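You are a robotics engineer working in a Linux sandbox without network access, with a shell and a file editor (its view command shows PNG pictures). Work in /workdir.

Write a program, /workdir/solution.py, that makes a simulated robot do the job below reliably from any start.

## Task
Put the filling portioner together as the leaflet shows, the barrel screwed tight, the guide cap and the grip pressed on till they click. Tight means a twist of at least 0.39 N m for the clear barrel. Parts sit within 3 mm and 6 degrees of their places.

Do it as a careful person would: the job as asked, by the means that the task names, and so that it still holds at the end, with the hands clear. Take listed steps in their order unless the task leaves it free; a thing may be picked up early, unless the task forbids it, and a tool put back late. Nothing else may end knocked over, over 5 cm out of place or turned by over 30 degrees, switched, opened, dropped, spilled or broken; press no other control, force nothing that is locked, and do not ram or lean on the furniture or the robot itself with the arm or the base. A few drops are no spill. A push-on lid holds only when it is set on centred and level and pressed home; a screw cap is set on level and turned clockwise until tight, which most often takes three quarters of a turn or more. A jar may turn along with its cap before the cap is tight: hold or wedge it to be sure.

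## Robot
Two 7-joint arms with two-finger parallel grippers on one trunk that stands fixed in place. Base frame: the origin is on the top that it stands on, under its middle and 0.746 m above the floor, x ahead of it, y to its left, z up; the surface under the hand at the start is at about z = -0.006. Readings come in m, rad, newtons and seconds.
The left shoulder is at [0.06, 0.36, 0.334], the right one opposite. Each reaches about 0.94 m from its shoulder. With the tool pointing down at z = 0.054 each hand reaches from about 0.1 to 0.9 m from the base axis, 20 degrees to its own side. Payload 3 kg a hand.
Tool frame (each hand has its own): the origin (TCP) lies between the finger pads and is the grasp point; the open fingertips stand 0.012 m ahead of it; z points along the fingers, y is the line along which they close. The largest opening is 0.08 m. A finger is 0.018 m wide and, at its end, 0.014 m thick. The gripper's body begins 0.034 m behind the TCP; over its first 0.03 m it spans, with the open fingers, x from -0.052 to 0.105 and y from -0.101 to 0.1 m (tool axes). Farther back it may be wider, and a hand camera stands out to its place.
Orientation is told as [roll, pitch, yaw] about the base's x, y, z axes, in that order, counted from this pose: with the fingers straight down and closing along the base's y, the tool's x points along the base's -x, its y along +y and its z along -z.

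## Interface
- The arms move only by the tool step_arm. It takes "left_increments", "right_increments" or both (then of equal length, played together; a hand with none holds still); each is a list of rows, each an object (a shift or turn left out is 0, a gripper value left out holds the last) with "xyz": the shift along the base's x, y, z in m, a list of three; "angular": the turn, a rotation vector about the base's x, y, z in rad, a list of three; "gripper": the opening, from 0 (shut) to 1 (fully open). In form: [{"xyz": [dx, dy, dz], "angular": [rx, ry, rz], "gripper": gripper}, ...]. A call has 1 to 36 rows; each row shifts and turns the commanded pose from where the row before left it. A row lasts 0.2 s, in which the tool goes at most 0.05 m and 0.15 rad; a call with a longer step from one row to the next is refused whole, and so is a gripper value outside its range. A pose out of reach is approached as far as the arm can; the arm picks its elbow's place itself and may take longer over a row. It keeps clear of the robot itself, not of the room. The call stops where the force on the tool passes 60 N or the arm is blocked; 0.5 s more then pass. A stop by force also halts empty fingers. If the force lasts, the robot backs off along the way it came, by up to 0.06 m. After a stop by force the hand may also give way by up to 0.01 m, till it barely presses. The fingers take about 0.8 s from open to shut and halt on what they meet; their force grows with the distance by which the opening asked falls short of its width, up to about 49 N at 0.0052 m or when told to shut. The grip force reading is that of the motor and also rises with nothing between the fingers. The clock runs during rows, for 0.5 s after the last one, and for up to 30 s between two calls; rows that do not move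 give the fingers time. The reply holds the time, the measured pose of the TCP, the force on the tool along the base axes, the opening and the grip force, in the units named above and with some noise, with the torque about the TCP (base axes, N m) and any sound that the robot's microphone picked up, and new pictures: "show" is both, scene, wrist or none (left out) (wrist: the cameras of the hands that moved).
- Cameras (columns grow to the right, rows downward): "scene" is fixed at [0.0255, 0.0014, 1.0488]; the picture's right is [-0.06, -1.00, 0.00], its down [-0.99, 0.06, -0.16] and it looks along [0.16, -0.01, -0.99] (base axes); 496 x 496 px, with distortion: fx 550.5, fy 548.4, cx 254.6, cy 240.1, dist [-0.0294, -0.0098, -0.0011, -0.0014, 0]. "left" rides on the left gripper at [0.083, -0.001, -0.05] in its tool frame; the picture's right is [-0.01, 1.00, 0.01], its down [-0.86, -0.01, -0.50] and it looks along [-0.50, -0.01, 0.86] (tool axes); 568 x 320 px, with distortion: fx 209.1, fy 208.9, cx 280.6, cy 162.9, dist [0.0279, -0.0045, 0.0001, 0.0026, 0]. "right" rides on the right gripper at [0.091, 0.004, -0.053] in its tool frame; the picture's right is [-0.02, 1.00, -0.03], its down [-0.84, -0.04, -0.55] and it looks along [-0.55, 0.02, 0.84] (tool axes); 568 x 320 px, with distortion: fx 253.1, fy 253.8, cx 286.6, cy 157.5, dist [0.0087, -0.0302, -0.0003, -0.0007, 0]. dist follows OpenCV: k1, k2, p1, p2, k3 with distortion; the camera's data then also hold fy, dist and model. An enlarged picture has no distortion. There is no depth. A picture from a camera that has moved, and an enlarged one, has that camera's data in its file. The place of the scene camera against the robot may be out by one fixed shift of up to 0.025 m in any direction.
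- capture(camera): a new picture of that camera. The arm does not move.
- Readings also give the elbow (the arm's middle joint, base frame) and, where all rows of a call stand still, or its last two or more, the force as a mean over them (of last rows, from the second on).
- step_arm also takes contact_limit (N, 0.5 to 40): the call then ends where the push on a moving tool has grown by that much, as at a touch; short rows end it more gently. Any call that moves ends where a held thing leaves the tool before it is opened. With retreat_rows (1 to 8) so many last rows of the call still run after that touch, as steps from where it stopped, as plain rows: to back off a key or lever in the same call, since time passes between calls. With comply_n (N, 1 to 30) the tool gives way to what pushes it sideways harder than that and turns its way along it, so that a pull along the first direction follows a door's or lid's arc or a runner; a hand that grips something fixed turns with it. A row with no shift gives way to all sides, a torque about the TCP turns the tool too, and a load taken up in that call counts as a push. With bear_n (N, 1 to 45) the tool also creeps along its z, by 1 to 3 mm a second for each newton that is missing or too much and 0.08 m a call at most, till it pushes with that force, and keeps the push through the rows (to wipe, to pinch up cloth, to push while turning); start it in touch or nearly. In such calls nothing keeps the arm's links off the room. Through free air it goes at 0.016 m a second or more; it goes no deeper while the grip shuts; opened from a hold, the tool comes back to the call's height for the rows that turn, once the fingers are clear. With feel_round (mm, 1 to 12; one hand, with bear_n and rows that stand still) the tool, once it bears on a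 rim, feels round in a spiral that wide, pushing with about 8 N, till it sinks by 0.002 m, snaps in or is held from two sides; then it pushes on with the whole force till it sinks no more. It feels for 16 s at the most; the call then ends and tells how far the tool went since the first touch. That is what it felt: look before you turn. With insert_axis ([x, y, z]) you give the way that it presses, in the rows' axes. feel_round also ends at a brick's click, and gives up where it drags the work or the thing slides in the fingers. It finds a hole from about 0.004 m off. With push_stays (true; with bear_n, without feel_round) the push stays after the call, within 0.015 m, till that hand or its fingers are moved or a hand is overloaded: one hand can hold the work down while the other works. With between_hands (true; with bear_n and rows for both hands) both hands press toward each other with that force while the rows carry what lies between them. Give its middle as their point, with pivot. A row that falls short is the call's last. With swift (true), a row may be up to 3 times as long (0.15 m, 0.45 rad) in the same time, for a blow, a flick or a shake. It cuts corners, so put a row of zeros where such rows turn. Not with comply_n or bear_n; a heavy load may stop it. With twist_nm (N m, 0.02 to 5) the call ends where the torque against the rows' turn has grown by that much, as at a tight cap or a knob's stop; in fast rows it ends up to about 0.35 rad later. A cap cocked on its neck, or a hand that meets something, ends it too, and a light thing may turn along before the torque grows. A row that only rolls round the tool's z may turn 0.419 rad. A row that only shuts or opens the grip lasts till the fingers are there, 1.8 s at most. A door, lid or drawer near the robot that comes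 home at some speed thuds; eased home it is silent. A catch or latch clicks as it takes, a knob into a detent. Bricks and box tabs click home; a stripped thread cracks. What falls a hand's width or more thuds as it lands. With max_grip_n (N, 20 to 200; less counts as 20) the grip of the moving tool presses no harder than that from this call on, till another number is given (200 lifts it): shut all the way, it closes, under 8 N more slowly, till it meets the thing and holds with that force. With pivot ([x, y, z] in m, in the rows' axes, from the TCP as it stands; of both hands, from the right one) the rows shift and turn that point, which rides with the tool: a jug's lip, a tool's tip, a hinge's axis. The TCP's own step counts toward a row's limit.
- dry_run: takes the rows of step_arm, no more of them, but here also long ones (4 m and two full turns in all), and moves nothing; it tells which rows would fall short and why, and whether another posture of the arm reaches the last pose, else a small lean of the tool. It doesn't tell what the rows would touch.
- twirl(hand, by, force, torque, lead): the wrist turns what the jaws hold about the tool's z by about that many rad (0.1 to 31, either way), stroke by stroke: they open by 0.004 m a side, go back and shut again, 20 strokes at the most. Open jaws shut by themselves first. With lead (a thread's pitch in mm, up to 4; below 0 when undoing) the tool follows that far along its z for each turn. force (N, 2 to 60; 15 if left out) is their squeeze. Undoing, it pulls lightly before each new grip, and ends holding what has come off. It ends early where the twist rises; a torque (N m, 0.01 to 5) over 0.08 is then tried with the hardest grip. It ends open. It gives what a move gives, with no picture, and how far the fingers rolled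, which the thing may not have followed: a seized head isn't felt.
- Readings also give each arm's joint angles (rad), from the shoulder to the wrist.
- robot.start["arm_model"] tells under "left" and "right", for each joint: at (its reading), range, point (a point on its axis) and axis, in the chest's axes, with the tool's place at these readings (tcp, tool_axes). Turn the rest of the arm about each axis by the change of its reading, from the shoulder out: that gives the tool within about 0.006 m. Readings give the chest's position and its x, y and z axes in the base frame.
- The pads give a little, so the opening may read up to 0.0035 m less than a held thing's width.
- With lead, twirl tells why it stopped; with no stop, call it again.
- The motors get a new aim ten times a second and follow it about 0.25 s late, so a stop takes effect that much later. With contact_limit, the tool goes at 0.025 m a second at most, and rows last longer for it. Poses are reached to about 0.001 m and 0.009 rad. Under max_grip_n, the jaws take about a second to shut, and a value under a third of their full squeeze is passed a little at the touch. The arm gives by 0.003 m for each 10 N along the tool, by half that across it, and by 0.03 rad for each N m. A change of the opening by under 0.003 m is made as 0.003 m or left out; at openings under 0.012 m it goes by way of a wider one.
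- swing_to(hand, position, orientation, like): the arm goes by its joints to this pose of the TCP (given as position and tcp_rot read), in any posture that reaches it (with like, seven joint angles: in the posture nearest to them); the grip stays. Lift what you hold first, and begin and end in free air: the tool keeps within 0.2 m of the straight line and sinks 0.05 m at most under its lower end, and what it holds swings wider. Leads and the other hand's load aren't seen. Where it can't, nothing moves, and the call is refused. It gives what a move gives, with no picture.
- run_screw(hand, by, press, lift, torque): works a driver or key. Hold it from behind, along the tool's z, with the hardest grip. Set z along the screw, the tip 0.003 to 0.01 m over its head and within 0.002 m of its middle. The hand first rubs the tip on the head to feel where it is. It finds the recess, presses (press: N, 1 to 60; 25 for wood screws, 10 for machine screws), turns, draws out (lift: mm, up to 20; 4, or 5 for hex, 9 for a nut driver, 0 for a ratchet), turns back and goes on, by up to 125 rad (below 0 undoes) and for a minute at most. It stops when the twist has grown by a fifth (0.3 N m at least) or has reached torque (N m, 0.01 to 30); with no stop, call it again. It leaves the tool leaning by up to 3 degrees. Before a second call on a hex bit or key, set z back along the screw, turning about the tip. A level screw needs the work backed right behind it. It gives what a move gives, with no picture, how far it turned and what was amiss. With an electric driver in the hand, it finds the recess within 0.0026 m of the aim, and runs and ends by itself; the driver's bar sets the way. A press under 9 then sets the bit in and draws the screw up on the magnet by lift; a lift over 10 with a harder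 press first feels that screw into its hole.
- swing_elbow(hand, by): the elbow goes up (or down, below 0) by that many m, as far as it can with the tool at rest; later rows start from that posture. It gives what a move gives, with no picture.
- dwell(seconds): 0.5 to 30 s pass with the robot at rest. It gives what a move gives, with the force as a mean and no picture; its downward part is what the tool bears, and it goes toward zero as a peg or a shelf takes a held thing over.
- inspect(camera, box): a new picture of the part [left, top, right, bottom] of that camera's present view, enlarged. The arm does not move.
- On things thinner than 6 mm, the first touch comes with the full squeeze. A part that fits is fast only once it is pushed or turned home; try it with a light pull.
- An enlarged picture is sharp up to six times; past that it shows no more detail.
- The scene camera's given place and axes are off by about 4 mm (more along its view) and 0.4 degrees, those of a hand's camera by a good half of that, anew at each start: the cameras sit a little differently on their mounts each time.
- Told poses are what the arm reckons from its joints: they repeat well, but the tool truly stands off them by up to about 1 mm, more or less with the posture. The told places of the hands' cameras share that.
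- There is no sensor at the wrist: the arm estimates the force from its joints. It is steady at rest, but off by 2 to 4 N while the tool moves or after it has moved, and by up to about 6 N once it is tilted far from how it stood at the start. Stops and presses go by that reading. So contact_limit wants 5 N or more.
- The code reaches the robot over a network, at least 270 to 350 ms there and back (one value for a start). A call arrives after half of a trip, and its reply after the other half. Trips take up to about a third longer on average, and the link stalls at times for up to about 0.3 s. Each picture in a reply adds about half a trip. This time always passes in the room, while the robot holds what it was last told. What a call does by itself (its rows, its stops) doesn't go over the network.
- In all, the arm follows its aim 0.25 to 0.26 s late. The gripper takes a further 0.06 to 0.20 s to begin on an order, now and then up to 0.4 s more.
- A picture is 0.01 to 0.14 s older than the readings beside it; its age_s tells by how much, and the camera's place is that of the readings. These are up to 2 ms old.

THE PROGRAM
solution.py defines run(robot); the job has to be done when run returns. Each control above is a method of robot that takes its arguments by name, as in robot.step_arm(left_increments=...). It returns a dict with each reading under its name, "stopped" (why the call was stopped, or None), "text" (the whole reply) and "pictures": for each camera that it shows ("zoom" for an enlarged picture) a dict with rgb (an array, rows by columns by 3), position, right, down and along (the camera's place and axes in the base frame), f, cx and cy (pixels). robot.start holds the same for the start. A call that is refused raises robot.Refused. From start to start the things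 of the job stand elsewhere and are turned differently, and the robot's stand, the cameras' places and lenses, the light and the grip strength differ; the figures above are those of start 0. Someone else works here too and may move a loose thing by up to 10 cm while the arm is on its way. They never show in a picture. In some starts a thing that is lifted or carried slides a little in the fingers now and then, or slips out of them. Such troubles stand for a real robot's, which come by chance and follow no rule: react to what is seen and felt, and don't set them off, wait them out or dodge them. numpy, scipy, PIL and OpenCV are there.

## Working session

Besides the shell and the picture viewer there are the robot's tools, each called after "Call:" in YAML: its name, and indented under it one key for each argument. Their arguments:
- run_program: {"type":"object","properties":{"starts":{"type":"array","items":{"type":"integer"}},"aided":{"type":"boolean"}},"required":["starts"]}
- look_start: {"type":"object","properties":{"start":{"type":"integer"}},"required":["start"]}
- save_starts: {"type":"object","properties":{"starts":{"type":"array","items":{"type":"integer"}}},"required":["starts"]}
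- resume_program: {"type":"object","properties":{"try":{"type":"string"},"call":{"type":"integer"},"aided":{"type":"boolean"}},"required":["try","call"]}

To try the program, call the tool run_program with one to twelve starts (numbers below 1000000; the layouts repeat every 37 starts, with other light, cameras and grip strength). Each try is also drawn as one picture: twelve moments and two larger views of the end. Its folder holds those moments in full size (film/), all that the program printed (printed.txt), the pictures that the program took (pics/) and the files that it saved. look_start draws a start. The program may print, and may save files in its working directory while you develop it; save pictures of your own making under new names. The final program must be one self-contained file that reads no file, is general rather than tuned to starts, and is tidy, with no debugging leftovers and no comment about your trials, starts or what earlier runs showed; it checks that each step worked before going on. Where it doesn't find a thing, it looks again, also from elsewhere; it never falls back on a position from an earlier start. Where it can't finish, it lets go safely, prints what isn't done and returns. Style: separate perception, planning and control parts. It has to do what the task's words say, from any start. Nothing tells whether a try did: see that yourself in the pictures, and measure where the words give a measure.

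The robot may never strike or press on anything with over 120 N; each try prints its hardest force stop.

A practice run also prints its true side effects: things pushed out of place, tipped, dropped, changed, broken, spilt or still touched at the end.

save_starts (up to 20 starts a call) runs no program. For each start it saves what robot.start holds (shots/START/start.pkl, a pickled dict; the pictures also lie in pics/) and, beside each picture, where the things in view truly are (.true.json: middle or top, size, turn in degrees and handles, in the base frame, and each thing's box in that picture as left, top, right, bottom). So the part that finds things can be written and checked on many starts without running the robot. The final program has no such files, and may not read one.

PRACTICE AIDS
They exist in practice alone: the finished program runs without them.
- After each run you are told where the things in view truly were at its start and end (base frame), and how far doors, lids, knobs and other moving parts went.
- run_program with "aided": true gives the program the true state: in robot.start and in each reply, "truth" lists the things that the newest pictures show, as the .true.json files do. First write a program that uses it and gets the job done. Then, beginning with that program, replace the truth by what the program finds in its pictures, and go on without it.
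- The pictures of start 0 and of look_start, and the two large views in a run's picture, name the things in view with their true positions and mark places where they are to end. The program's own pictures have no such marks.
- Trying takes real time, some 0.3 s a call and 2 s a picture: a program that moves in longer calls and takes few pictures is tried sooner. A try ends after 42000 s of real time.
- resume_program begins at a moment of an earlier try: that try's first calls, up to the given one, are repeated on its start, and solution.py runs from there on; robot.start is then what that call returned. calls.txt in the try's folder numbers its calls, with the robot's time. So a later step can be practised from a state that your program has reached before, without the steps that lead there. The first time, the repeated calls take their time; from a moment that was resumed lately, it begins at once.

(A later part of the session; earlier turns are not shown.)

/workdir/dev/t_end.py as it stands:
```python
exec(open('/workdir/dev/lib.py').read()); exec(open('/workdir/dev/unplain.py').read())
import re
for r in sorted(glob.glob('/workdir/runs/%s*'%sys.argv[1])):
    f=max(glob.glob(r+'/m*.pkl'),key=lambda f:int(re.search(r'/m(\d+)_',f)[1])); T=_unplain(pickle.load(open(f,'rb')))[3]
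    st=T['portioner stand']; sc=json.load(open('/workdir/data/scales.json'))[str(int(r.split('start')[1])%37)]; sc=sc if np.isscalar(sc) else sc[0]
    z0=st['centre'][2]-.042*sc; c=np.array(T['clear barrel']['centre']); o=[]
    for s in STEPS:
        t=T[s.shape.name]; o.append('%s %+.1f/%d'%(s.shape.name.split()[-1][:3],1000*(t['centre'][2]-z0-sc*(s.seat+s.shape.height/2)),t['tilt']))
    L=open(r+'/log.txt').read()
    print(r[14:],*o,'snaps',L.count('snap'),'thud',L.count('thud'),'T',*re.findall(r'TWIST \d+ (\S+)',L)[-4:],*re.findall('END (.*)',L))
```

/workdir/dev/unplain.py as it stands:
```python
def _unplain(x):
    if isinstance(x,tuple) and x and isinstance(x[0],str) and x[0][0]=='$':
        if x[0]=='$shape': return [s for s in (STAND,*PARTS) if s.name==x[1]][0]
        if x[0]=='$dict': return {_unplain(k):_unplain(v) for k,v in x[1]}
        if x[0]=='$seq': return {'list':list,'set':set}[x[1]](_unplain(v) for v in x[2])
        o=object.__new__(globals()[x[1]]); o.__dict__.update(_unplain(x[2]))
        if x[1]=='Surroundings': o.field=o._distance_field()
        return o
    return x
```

Call:
run_program:
  starts: [1000,1001,1002,1003,1004,1005,1006,1007,1008,1009,1010,1011]
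  aided: true

```text
start 1000: the program ran to its end; ended at 741 s after 376 calls; force stops 0; side effects: none; picture: runs/049_start1000/film.png
truly, at the start (base frame, m): portioner stand middle [0.294, 0.098, 0.04], turned -83.0 degrees; steel nozzle middle [0.362, -0.207, 0.018], turned -153.0 degrees; red valve middle [0.383, -0.149, 0.008], turned -4.0 degrees; white seal ring middle [0.263, 0.494, 0.004], turned -118.0 degrees; piston middle [0.441, 0.112, 0.051], turned 45.0 degrees; blue piston ring middle [0.198, -0.038, 0.004], turned -23.0 degrees; brass portion sleeve middle [0.318, -0.066, 0.008], turned -134.0 degrees; clear barrel middle [0.406, 0.244, 0.026], turned -32.0 degrees; black guide cap middle [0.464, -0.207, 0.007], turned -24.0 degrees; red piston grip middle [0.283, 0.428, 0.015], turned 138.0 degrees; portioner leaflet middle [0.592, 0.097, 0.127], turned -85.0 degrees; small bamboo basket middle [0.499, -0.581, 0.025], turned -94.0 degrees
truly, at the end (base frame, m): portioner stand middle [0.294, 0.097, 0.04], turned -83.0 degrees; white seal ring middle [0.286, 0.095, 0.093], turned 106.0 degrees; piston middle [0.284, 0.096, 0.153], turned 44.0 degrees; blue piston ring middle [0.285, 0.096, 0.114], turned 15.0 degrees; brass portion sleeve middle [0.284, 0.097, 0.183], turned -146.0 degrees; clear barrel middle [0.285, 0.096, 0.118], turned 68.0 degrees; black guide cap middle [0.285, 0.096, 0.167], turned -24.0 degrees; red piston grip middle [0.284, 0.096, 0.209], turned 58.0 degrees

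start 1001: the program ran to its end; ended at 859 s after 432 calls; force stops 0; side effects: none; picture: runs/049_start1001/film.png
truly, at the start (base frame, m): portioner stand middle [0.318, 0.143, 0.037], turned -77.0 degrees; steel nozzle middle [0.348, -0.15, 0.013], turned -61.0 degrees; red valve middle [0.347, 0.28, 0.002], turned 52.0 degrees; white seal ring middle [0.314, 0.511, -0.002], turned 28.0 degrees; piston middle [0.336, -0.025, 0.049], turned -111.0 degrees; blue piston ring middle [0.437, -0.214, -0.002], turned -137.0 degrees; brass portion sleeve middle [0.244, -0.195, 0.002], turned -168.0 degrees; clear barrel middle [0.442, 0.196, 0.023], turned -79.0 degrees; black guide cap middle [0.265, -0.058, 0.001], turned -120.0 degrees; red piston grip middle [0.212, 0.23, 0.01], turned 106.0 degrees; portioner leaflet middle [0.629, 0.145, 0.119], turned -88.0 degrees; drying block middle [0.283, 0.339, 0.011], turned -98.0 degrees
truly, at the end (base frame, m): portioner stand middle [0.318, 0.143, 0.037], turned -77.0 degrees; steel nozzle middle [0.308, 0.14, 0.071], turned -46.0 degrees; red valve middle [0.308, 0.14, 0.091], turned -19.0 degrees; white seal ring middle [0.308, 0.14, 0.096], turned -60.0 degrees; piston middle [0.308, 0.141, 0.163], turned -107.0 degrees; brass portion sleeve middle [0.308, 0.141, 0.196], turned 31.0 degrees; clear barrel middle [0.308, 0.141, 0.124], turned 88.0 degrees; black guide cap middle [0.308, 0.141, 0.178], turned -111.0 degrees; red piston grip middle [0.308, 0.141, 0.224], turned 10.0 degrees
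T 147 the white seal ring isn't seen where it should be

start 1002: the program ran to its end; ended at 927 s after 466 calls; force stops 0; side effects: none; picture: runs/049_start1002/film.png
truly, at the start (base frame, m): portioner stand middle [0.137, -0.034, 0.036], turned -171.0 degrees; steel nozzle middle [0.462, -0.235, 0.012], turned -155.0 degrees; red valve middle [0.425, -0.082, 0.001], turned 120.0 degrees; white seal ring middle [0.373, -0.032, -0.004], turned -110.0 degrees; piston middle [0.285, -0.017, 0.048], turned 174.0 degrees; blue piston ring middle [0.232, -0.256, -0.004], turned 61.0 degrees; brass portion sleeve middle [0.328, 0.184, 0.001], turned -164.0 degrees; clear barrel middle [0.344, 0.288, 0.021], turned -94.0 degrees; black guide cap middle [0.319, -0.109, 0.0], turned 134.0 degrees; red piston grip middle [0.143, 0.165, 0.008], turned -38.0 degrees; portioner leaflet middle [0.561, 0.048, 0.133], turned -89.0 degrees; small bamboo basket middle [0.287, -0.51, 0.016], turned 20.0 degrees; small bamboo basket middle [0.508, -0.585, 0.016], turned -16.0 degrees; drying block middle [0.222, 0.281, 0.025], turned -80.0 degrees
truly, at the end (base frame, m): portioner stand middle [0.139, -0.035, 0.036], turned -172.0 degrees; piston middle [0.138, -0.025, 0.162], turned 160.0 degrees; brass portion sleeve middle [0.138, -0.025, 0.196], turned 75.0 degrees; clear barrel middle [0.138, -0.025, 0.124], turned 136.0 degrees; black guide cap middle [0.138, -0.025, 0.177], turned 118.0 degrees; red piston grip middle [0.138, -0.025, 0.224], turned -33.0 degrees
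T 218 the right hand was held up
T 270 the right hand was held up

start 1003: the program ran to its end; ended at 872 s after 445 calls; force stops 0; side effects: none; picture: runs/049_start1003/film.png
truly, at the start (base frame, m): portioner stand middle [0.345, -0.077, 0.041], turned 96.0 degrees; steel nozzle middle [0.292, -0.264, 0.019], turned -122.0 degrees; red valve middle [0.335, 0.155, 0.009], turned -154.0 degrees; white seal ring middle [0.393, 0.482, 0.004], turned 159.0 degrees; piston middle [0.446, -0.188, 0.052], turned -80.0 degrees; brass portion sleeve middle [0.465, -0.282, 0.009], turned -76.0 degrees; clear barrel middle [0.282, 0.423, 0.027], turned -14.0 degrees; black guide cap middle [0.233, 0.158, 0.008], turned -78.0 degrees; red piston grip middle [0.37, 0.326, 0.016], turned -90.0 degrees; portioner leaflet middle [0.592, 0.105, 0.138], turned -84.0 degrees; small bamboo basket middle [0.322, -0.448, 0.024], turned -37.0 degrees; small bamboo basket middle [0.489, -0.606, 0.024], turned -44.0 degrees
truly, at the end (base frame, m): portioner stand middle [0.345, -0.078, 0.041], turned 96.0 degrees; red valve middle [0.356, -0.076, 0.091], turned 121.0 degrees; white seal ring middle [0.355, -0.076, 0.096], turned -51.0 degrees; piston middle [0.355, -0.077, 0.157], turned -95.0 degrees; blue piston ring middle [0.355, -0.077, 0.117], turned -82.0 degrees; brass portion sleeve middle [0.355, -0.077, 0.188], turned -16.0 degrees; clear barrel middle [0.355, -0.077, 0.122], turned 177.0 degrees; black guide cap middle [0.355, -0.077, 0.171], turned -100.0 degrees; red piston grip middle [0.355, -0.077, 0.214], turned 114.0 degrees
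T 72 the left arm stopped on its way
T 151 swing_to was refused: it found no way there; nothing moved

start 1004: the program ran to its end; ended at 892 s after 442 calls; force stops 0; side effects: none; picture: runs/049_start1004/film.png
truly, at the start (base frame, m): portioner stand middle [0.211, 0.011, 0.04], turned 89.0 degrees; steel nozzle middle [0.334, 0.394, 0.017], turned -30.0 degrees; red valve middle [0.195, -0.257, 0.006], turned -79.0 degrees; white seal ring middle [0.413, -0.094, 0.001], turned 55.0 degrees; piston middle [0.281, -0.177, 0.051], turned 61.0 degrees; blue piston ring middle [0.118, -0.143, 0.001], turned 3.0 degrees; brass portion sleeve middle [0.174, 0.194, 0.006], turned 134.0 degrees; clear barrel middle [0.436, 0.206, 0.025], turned 2.0 degrees; black guide cap middle [0.205, -0.169, 0.005], turned 100.0 degrees; red piston grip middle [0.388, -0.196, 0.013], turned -63.0 degrees; portioner leaflet middle [0.607, 0.029, 0.123], turned -91.0 degrees; small bamboo basket middle [0.499, -0.621, 0.023], turned -63.0 degrees; small bamboo basket middle [0.22, -0.489, 0.023], turned -30.0 degrees; drying block middle [0.281, 0.263, 0.029], turned -104.0 degrees
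truly, at the end (base frame, m): portioner stand middle [0.21, 0.009, 0.04], turned 90.0 degrees; piston middle [0.221, 0.009, 0.16], turned 60.0 degrees; blue piston ring middle [0.221, 0.009, 0.118], turned -61.0 degrees; brass portion sleeve middle [0.221, 0.009, 0.192], turned 129.0 degrees; clear barrel middle [0.221, 0.009, 0.123], turned 106.0 degrees; black guide cap middle [0.221, 0.009, 0.174], turned 99.0 degrees; red piston grip middle [0.221, 0.009, 0.219], turned -82.0 degrees
T 331 the brass portion sleeve isn't seen where it should be

start 1005: the program ran to its end; ended at 729 s after 356 calls; force stops 0; side effects: none; picture: runs/049_start1005/film.png
truly, at the start (base frame, m): portioner stand middle [0.332, 0.499, 0.034], turned -76.0 degrees; steel nozzle middle [0.46, 0.455, 0.012], turned 57.0 degrees; red valve middle [0.457, 0.385, 0.002], turned 107.0 degrees; white seal ring middle [0.523, 0.953, -0.002], turned -131.0 degrees; piston middle [0.492, 0.349, 0.045], turned -114.0 degrees; blue piston ring middle [0.103, 0.484, -0.002], turned 140.0 degrees; brass portion sleeve middle [0.29, 0.213, 0.002], turned 154.0 degrees; clear barrel middle [0.47, 0.557, 0.02], turned 82.0 degrees; black guide cap middle [0.379, 0.287, 0.001], turned -87.0 degrees; red piston grip middle [0.196, 0.605, 0.009], turned -77.0 degrees; small bamboo basket middle [0.485, -0.207, 0.017], turned -40.0 degrees; small bamboo basket middle [0.23, -0.058, 0.017], turned -93.0 degrees; drying block middle [0.353, 0.739, 0.01], turned -100.0 degrees
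truly, at the end (base frame, m): portioner stand middle [0.33, 0.497, 0.034], turned -78.0 degrees; steel nozzle middle [0.322, 0.495, 0.064], turned -36.0 degrees; red valve middle [0.321, 0.495, 0.083], turned 0.0 degrees; piston middle [0.321, 0.496, 0.147], turned 94.0 degrees; blue piston ring middle [0.321, 0.495, 0.108], turned 85.0 degrees; brass portion sleeve middle [0.322, 0.496, 0.177], turned -146.0 degrees; clear barrel middle [0.321, 0.496, 0.112], turned -80.0 degrees; black guide cap middle [0.321, 0.496, 0.161], turned -57.0 degrees; red piston grip middle [0.321, 0.496, 0.203], turned -116.0 degrees

start 1006: the program ran to its end; ended at 941 s after 493 calls; force stops 0; side effects: none; picture: runs/049_start1006/film.png
truly, at the start (base frame, m): portioner stand middle [0.218, 0.143, 0.045], turned 9.0 degrees; steel nozzle middle [0.318, 0.328, 0.02], turned 180.0 degrees; red valve middle [0.328, -0.03, 0.009], turned -22.0 degrees; white seal ring middle [0.164, 0.508, 0.005], turned -22.0 degrees; piston middle [0.264, -0.306, 0.057], turned -128.0 degrees; blue piston ring middle [0.261, -0.07, 0.004], turned 106.0 degrees; brass portion sleeve middle [0.39, 0.198, 0.009], turned 168.0 degrees; clear barrel middle [0.371, 0.416, 0.03], turned -27.0 degrees; black guide cap middle [0.434, 0.013, 0.008], turned 77.0 degrees; red piston grip middle [0.072, 0.071, 0.017], turned -113.0 degrees; portioner leaflet middle [0.58, 0.134, 0.142], turned -82.0 degrees; small bamboo basket middle [0.514, -0.509, 0.025], turned -92.0 degrees
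truly, at the end (base frame, m): portioner stand middle [0.219, 0.141, 0.045], turned 8.0 degrees; piston middle [0.22, 0.131, 0.172], turned -172.0 degrees; blue piston ring middle [0.221, 0.13, 0.128], turned 61.0 degrees; brass portion sleeve middle [0.221, 0.13, 0.205], turned 76.0 degrees; clear barrel middle [0.22, 0.131, 0.133], turned 22.0 degrees; black guide cap middle [0.22, 0.131, 0.187], turned 84.0 degrees; red piston grip middle [0.22, 0.131, 0.233], turned 61.0 degrees
T 72 the red valve isn't seen where it should be
T 383 the right hand was held up

start 1007: the program ran to its end; ended at 739 s after 365 calls; force stops 0; side effects: none; picture: runs/049_start1007/film.png
truly, at the start (base frame, m): portioner stand middle [0.265, -0.091, 0.039], turned -83.0 degrees; steel nozzle middle [0.175, 0.256, 0.015], turned -92.0 degrees; red valve middle [0.306, 0.097, 0.004], turned -174.0 degrees; white seal ring middle [0.286, 0.369, -0.001], turned 96.0 degrees; piston middle [0.247, -0.361, 0.051], turned -155.0 degrees; brass portion sleeve middle [0.268, -0.28, 0.004], turned -164.0 degrees; clear barrel middle [0.336, 0.215, 0.024], turned -7.0 degrees; black guide cap middle [0.399, -0.039, 0.002], turned -100.0 degrees; red piston grip middle [0.047, -0.179, 0.011], turned -46.0 degrees; portioner leaflet middle [0.589, 0.019, 0.126], turned -87.0 degrees; small bamboo basket middle [0.306, -0.635, 0.019], turned -95.0 degrees
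truly, at the end (base frame, m): portioner stand middle [0.265, -0.09, 0.039], turned -84.0 degrees; steel nozzle middle [0.255, -0.091, 0.072], turned 42.0 degrees; red valve middle [0.256, -0.091, 0.093], turned -26.0 degrees; white seal ring middle [0.256, -0.091, 0.098], turned 155.0 degrees; blue piston ring middle [0.255, -0.092, 0.122], turned 54.0 degrees; brass portion sleeve middle [0.256, -0.091, 0.198], turned 105.0 degrees; clear barrel middle [0.255, -0.091, 0.126], turned 3.0 degrees; black guide cap middle [0.255, -0.092, 0.18], turned -55.0 degrees; red piston grip middle [0.255, -0.092, 0.227], turned -9.0 degrees

start 1008: the program ran to its end; ended at 793 s after 406 calls; force stops 0; side effects: none; picture: runs/049_start1008/film.png
truly, at the start (base frame, m): portioner stand middle [0.328, -0.03, 0.036], turned 102.0 degrees; steel nozzle middle [0.313, -0.234, 0.015], turned 177.0 degrees; red valve middle [0.25, -0.173, 0.005], turned 143.0 degrees; white seal ring middle [0.434, 0.257, 0.001], turned 157.0 degrees; piston middle [0.441, -0.213, 0.047], turned 59.0 degrees; blue piston ring middle [0.193, -0.442, 0.001], turned 9.0 degrees; brass portion sleeve middle [0.462, 0.105, 0.005], turned 173.0 degrees; clear barrel middle [0.225, 0.131, 0.023], turned 151.0 degrees; black guide cap middle [0.449, -0.05, 0.005], turned -108.0 degrees; red piston grip middle [0.18, 0.287, 0.012], turned -65.0 degrees; portioner leaflet middle [0.628, 0.088, 0.138], turned -84.0 degrees; drying block middle [0.292, 0.27, 0.013], turned -125.0 degrees; small bamboo basket middle [0.383, -0.55, 0.023], turned 21.0 degrees; small bamboo basket middle [0.562, -0.59, 0.023], turned 0.0 degrees
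truly, at the end (base frame, m): portioner stand middle [0.329, -0.03, 0.036], turned 101.0 degrees; steel nozzle middle [0.338, -0.028, 0.066], turned 162.0 degrees; white seal ring middle [0.338, -0.028, 0.089], turned 79.0 degrees; piston middle [0.339, -0.028, 0.147], turned 74.0 degrees; blue piston ring middle [0.338, -0.028, 0.108], turned -66.0 degrees; brass portion sleeve middle [0.338, -0.028, 0.176], turned -157.0 degrees; clear barrel middle [0.338, -0.028, 0.113], turned -91.0 degrees; black guide cap middle [0.338, -0.028, 0.16], turned -112.0 degrees; red piston grip middle [0.339, -0.028, 0.201], turned 46.0 degrees
T 64 the red valve isn't seen where it should be
T 283 swing_to was refused: it found no way there; nothing moved
T 284 swing_to was refused: it found no way there; nothing moved

start 1009: the program ran to its end; ended at 709 s after 344 calls; force stops 0; side effects: none; picture: runs/049_start1009/film.png
truly, at the start (base frame, m): portioner stand middle [0.331, 0.037, 0.037], turned -158.0 degrees; steel nozzle middle [0.365, 0.216, 0.015], turned 2.0 degrees; red valve middle [0.461, 0.201, 0.004], turned 28.0 degrees; white seal ring middle [0.126, 0.213, 0.0], turned -107.0 degrees; piston middle [0.161, -0.165, 0.048], turned 80.0 degrees; blue piston ring middle [0.123, -0.074, 0.0], turned 145.0 degrees; brass portion sleeve middle [0.143, 0.116, 0.004], turned 5.0 degrees; clear barrel middle [0.399, 0.417, 0.023], turned -110.0 degrees; black guide cap middle [0.568, -0.082, 0.003], turned -69.0 degrees; red piston grip middle [0.325, -0.134, 0.011], turned 170.0 degrees; portioner leaflet middle [0.612, 0.189, 0.122], turned -84.0 degrees; small bamboo basket middle [0.353, -0.403, 0.022], turned -4.0 degrees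; small bamboo basket middle [0.544, -0.521, 0.022], turned -116.0 degrees; drying block middle [0.259, 0.401, 0.012], turned -94.0 degrees
truly, at the end (base frame, m): portioner stand middle [0.33, 0.035, 0.037], turned -159.0 degrees; steel nozzle middle [0.326, 0.045, 0.068], turned 0.0 degrees; red valve middle [0.327, 0.045, 0.087], turned -63.0 degrees; white seal ring middle [0.327, 0.045, 0.092], turned 176.0 degrees; piston middle [0.326, 0.045, 0.153], turned 111.0 degrees; blue piston ring middle [0.326, 0.045, 0.113], turned 57.0 degrees; brass portion sleeve middle [0.326, 0.045, 0.185], turned 20.0 degrees; clear barrel middle [0.326, 0.045, 0.117], turned -59.0 degrees; black guide cap middle [0.327, 0.045, 0.168], turned -114.0 degrees; red piston grip middle [0.326, 0.045, 0.21], turned -176.0 degrees

start 1010: the program ran to its end; ended at 847 s after 431 calls; force stops 0; side effects: none; picture: runs/049_start1010/film.png
truly, at the start (base frame, m): portioner stand middle [0.179, -0.179, 0.036], turned 99.0 degrees; steel nozzle middle [0.3, 0.1, 0.015], turned -51.0 degrees; red valve middle [0.472, 0.174, 0.005], turned -82.0 degrees; white seal ring middle [0.448, 0.258, 0.001], turned -114.0 degrees; piston middle [0.267, 0.025, 0.047], turned -121.0 degrees; blue piston ring middle [0.389, -0.015, 0.001], turned 21.0 degrees; brass portion sleeve middle [0.366, -0.109, 0.005], turned -60.0 degrees; clear barrel middle [0.267, 0.364, 0.023], turned 167.0 degrees; black guide cap middle [0.404, -0.186, 0.004], turned 68.0 degrees; red piston grip middle [0.334, -0.226, 0.011], turned -7.0 degrees; portioner leaflet middle [0.628, -0.005, 0.126], turned -94.0 degrees; small bamboo basket middle [0.282, -0.521, 0.021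], turned -22.0 degrees
truly, at the end (base frame, m): portioner stand middle [0.182, -0.188, 0.036], turned 97.0 degrees; steel nozzle middle [0.191, -0.187, 0.066], turned -114.0 degrees; red valve middle [0.191, -0.188, 0.084], turned -161.0 degrees; white seal ring middle [0.191, -0.188, 0.088], turned 180.0 degrees; piston middle [0.191, -0.186, 0.147], turned 165.0 degrees; blue piston ring middle [0.191, -0.187, 0.108], turned -37.0 degrees; brass portion sleeve middle [0.191, -0.186, 0.176], turned -145.0 degrees; clear barrel middle [0.191, -0.187, 0.113], turned 96.0 degrees; black guide cap middle [0.191, -0.187, 0.16], turned 65.0 degrees; red piston grip middle [0.191, -0.186, 0.201], turned 69.0 degrees
T 52 the left hand was held up

start 1011: the program ran to its end; ended at 705 s after 362 calls; force stops 0; side effects: none; picture: runs/049_start1011/film.png
truly, at the start (base frame, m): portioner stand middle [0.255, -0.095, 0.032], turned 91.0 degrees; steel nozzle middle [0.425, 0.286, 0.01], turned -39.0 degrees; red valve middle [0.347, -0.013, 0.0], turned -93.0 degrees; white seal ring middle [0.415, 0.114, -0.005], turned 157.0 degrees; piston middle [0.478, -0.051, 0.043], turned -112.0 degrees; blue piston ring middle [0.5, -0.364, -0.005], turned -60.0 degrees; brass portion sleeve middle [0.412, 0.046, 0.0], turned -173.0 degrees; red piston grip middle [0.369, -0.072, 0.006], turned -109.0 degrees; portioner leaflet middle [0.61, -0.01, 0.12], turned -86.0 degrees; small bamboo basket middle [0.336, -0.639, 0.018], turned 19.0 degrees; small bamboo basket middle [0.551, -0.715, 0.018], turned -53.0 degrees; drying block middle [0.292, 0.167, 0.007], turned -67.0 degrees
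truly, at the end (base frame, m): portioner stand middle [0.254, -0.094, 0.032], turned 90.0 degrees; steel nozzle middle [0.264, -0.095, 0.063], turned -85.0 degrees; red valve middle [0.264, -0.096, 0.082], turned -65.0 degrees; white seal ring middle [0.264, -0.095, 0.086], turned 54.0 degrees; piston middle [0.264, -0.094, 0.147], turned 126.0 degrees; blue piston ring middle [0.264, -0.095, 0.107], turned -15.0 degrees; brass portion sleeve middle [0.264, -0.094, 0.177], turned 53.0 degrees; clear barrel middle [0.264, -0.094, 0.111], turned 51.0 degrees; black guide cap middle [0.264, -0.094, 0.161], turned 173.0 degrees; red piston grip middle [0.264, -0.094, 0.203], turned 104.0 degrees
```

```bash
cd /workdir && python3 dev/t_end.py 049
```

```text
049_start1000 noz -0.3/0 val -0.1/0 rin -0.7/0 bar -1.0/0 pis -1.1/0 rin -0.7/0 cap -0.2/0 sle -0.5/0 gri -0.5/0 snaps 2 thud 0 T 0.72 0.71 0.65 0.79 cpu 87
049_start1001 noz +0.6/0 val -0.1/0 rin -0.2/0 bar -0.0/0 pis +0.3/0 rin -0.2/0 cap +0.9/0 sle +0.9/1 gri +0.3/0 snaps 2 thud 0 T 0.45 0.41 0.56 1.55 cpu 85
049_start1002 noz +0.3/0 val -0.5/0 rin +0.4/0 bar +0.3/0 pis -0.7/0 rin +0.2/0 cap -0.1/0 sle +0.7/0 gri -0.1/0 snaps 2 thud 0 T 0.25 0.31 0.2 1.19 cpu 94
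049_start1003 noz -0.1/0 val -0.3/0 rin +0.0/0 bar +0.1/0 pis -0.9/0 rin -0.4/0 cap -0.2/0 sle +0.0/0 gri -0.6/0 snaps 2 thud 1 T 0.7 0.82 0.81 0.87 cpu 104
049_start1004 noz -0.2/0 val -0.1/0 rin -0.9/0 bar -0.7/0 pis -1.0/0 rin -1.1/0 cap -0.8/0 sle -0.2/0 gri -0.7/0 snaps 2 thud 0 T 0.9 0.84 cpu 93
049_start1005 noz -0.3/0 val -0.1/0 rin -0.7/0 bar -1.0/0 pis -1.1/0 rin -0.7/0 cap -0.2/0 sle -0.5/0 gri -0.5/0 snaps 2 thud 0 T 0.5 0.78 0.94 cpu 67
049_start1006 noz -0.8/0 val -0.7/0 rin -0.7/0 bar +0.1/0 pis +0.0/0 rin -0.0/2 cap +0.6/0 sle +0.3/0 gri -0.6/0 snaps 2 thud 0 T 0.68 0.61 0.64 1.17 cpu 106
049_start1007 noz -0.7/0 val -0.5/0 rin -0.6/0 bar -0.7/0 pis -0.7/0 rin +0.2/0 cap -0.1/0 sle -0.3/0 gri -0.1/0 snaps 2 thud 0 T 0.51 1.12 cpu 89
049_start1008 noz +0.5/0 val +0.2/0 rin +0.7/0 bar +0.1/0 pis -0.1/0 rin -0.6/0 cap +0.3/0 sle +0.4/0 gri +0.0/0 snaps 2 thud 0 T 0.63 0.69 0.9 1.06 cpu 96
049_start1009 noz -0.0/0 val -0.3/0 rin +0.1/0 bar -0.8/0 pis -0.8/0 rin -0.4/0 cap +0.9/0 sle +1.2/0 gri -0.4/0 snaps 2 thud 0 T 0.77 1.03 cpu 81
049_start1010 noz +0.3/0 val -0.0/0 rin -0.5/0 bar -0.2/0 pis -0.6/0 rin -1.0/0 cap -0.3/0 sle -0.3/0 gri -0.7/0 snaps 2 thud 1 T 0.63 0.89 0.75 0.59 cpu 103
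049_start1011 noz +0.2/0 val +0.2/0 rin -0.5/0 bar -1.1/0 pis -0.8/0 rin -0.7/0 cap +0.0/0 sle -0.6/0 gri -0.9/0 snaps 2 thud 0 T 0.31 0.56 0.97 1.16 cpu 67
```

```bash
cd /workdir && ls src dev && wc -l src/*.py
```

```text
dev:
base.py
build.py
diag.py
e1.py
e2.py
e3.py
e3b.py
e4.py
e5.py
e6.py
ed.py
fing.py
fing2.py
fing3.py
lg.sh
lib.py
mapview.py
prof.py
prof2.py
rg.sh
seg0.py
t_absent.py
t_end.py
t_find.py
t_floor.py
t_grip.py
t_ident.py
t_kin.py
t_map.py
t_mask.py
t_plan.py
t_rand.py
t_scale.py
t_seat.py
t_self.py
t_show.py
t_stand.py
t_turn.py
t_yaw.py
tail.py
unplain.py
x1.py
x2.py
x3.py
x4.py
x5.py
x6.py
x_brk.py
x_drag.py
x_first.py
x_jam.py
x_one.py

src:
00_head.py
10_parts.py
20_see.py
30_survey.py
35_measure.py
38_world.py
40_kin.py
45_space.py
50_plan.py
60_rig.py
70_job.py
    91 src/00_head.py
   236 src/10_parts.py
   168 src/20_see.py
   293 src/30_survey.py
    83 src/35_measure.py
    86 src/38_world.py
   106 src/40_kin.py
   166 src/45_space.py
   305 src/50_plan.py
   140 src/60_rig.py
   475 src/70_job.py
  2149 total
```

```bash
cd /workdir && cat src/*.py > solution.py && python3 -m py_compile solution.py && python3 - <<'E'
import ast,re,collections
s=open('solution.py').read()
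t=ast.parse(s)
names=collections.Counter()
for n in ast.walk(t):
    if isinstance(n,ast.Name) and isinstance(n.ctx,ast.Load): names[n.id]+=1
    if isinstance(n,ast.Attribute) and isinstance(n.ctx,ast.Load): names[n.attr]+=1
defs=[]
for n in ast.walk(t):
    if isinstance(n,(ast.FunctionDef,ast.ClassDef)): defs.append((n.name,n.lineno))
for n in t.body:
    if isinstance(n,ast.Assign):
        for tg in n.targets:
            for x in ast.walk(tg):
                if isinstance(x,ast.Name): defs.append((x.id,n.lineno))
    if isinstance(n,(ast.Import,ast.ImportFrom)):
        for a in n.names: defs.append(((a.asname or a.name).split('.')[0],n.lineno))
for n in ast.walk(t):
    if isinstance(n,ast.Attribute) and isinstance(n.ctx,ast.Store): defs.append((n.attr,n.lineno))
for d,l in defs:
    if names[d]==0 and not d.startswith('__'): print('unused',d,l)
# unused locals / args
for f in ast.walk(t):
    if isinstance(f,ast.FunctionDef):
        st={x.id for x in ast.walk(f) if isinstance(x,ast.Name) and isinstance(x.ctx,ast.Store)}|{a.arg for a in f.args.args}
        ld={x.id for x in ast.walk(f) if isinstance(x,ast.Name) and isinstance(x.ctx,ast.Load)}
        u=st-ld-{'_','self','cls'}
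        if u: print('local',f.name,f.lineno,u)
print('max line',max(len(l) for l in s.splitlines()))
E
grep -n "open(\|pickle\|imwrite\|truth\|LOG\|print(" solution.py
```

```text
unused across 50
local edges 184 {'eye'}
local hides 187 {'eye'}
max line 130
2147:        print(f"Stopped: {trouble}. Not fitted:", ", ".join(step.shape.name for step in steps))
```

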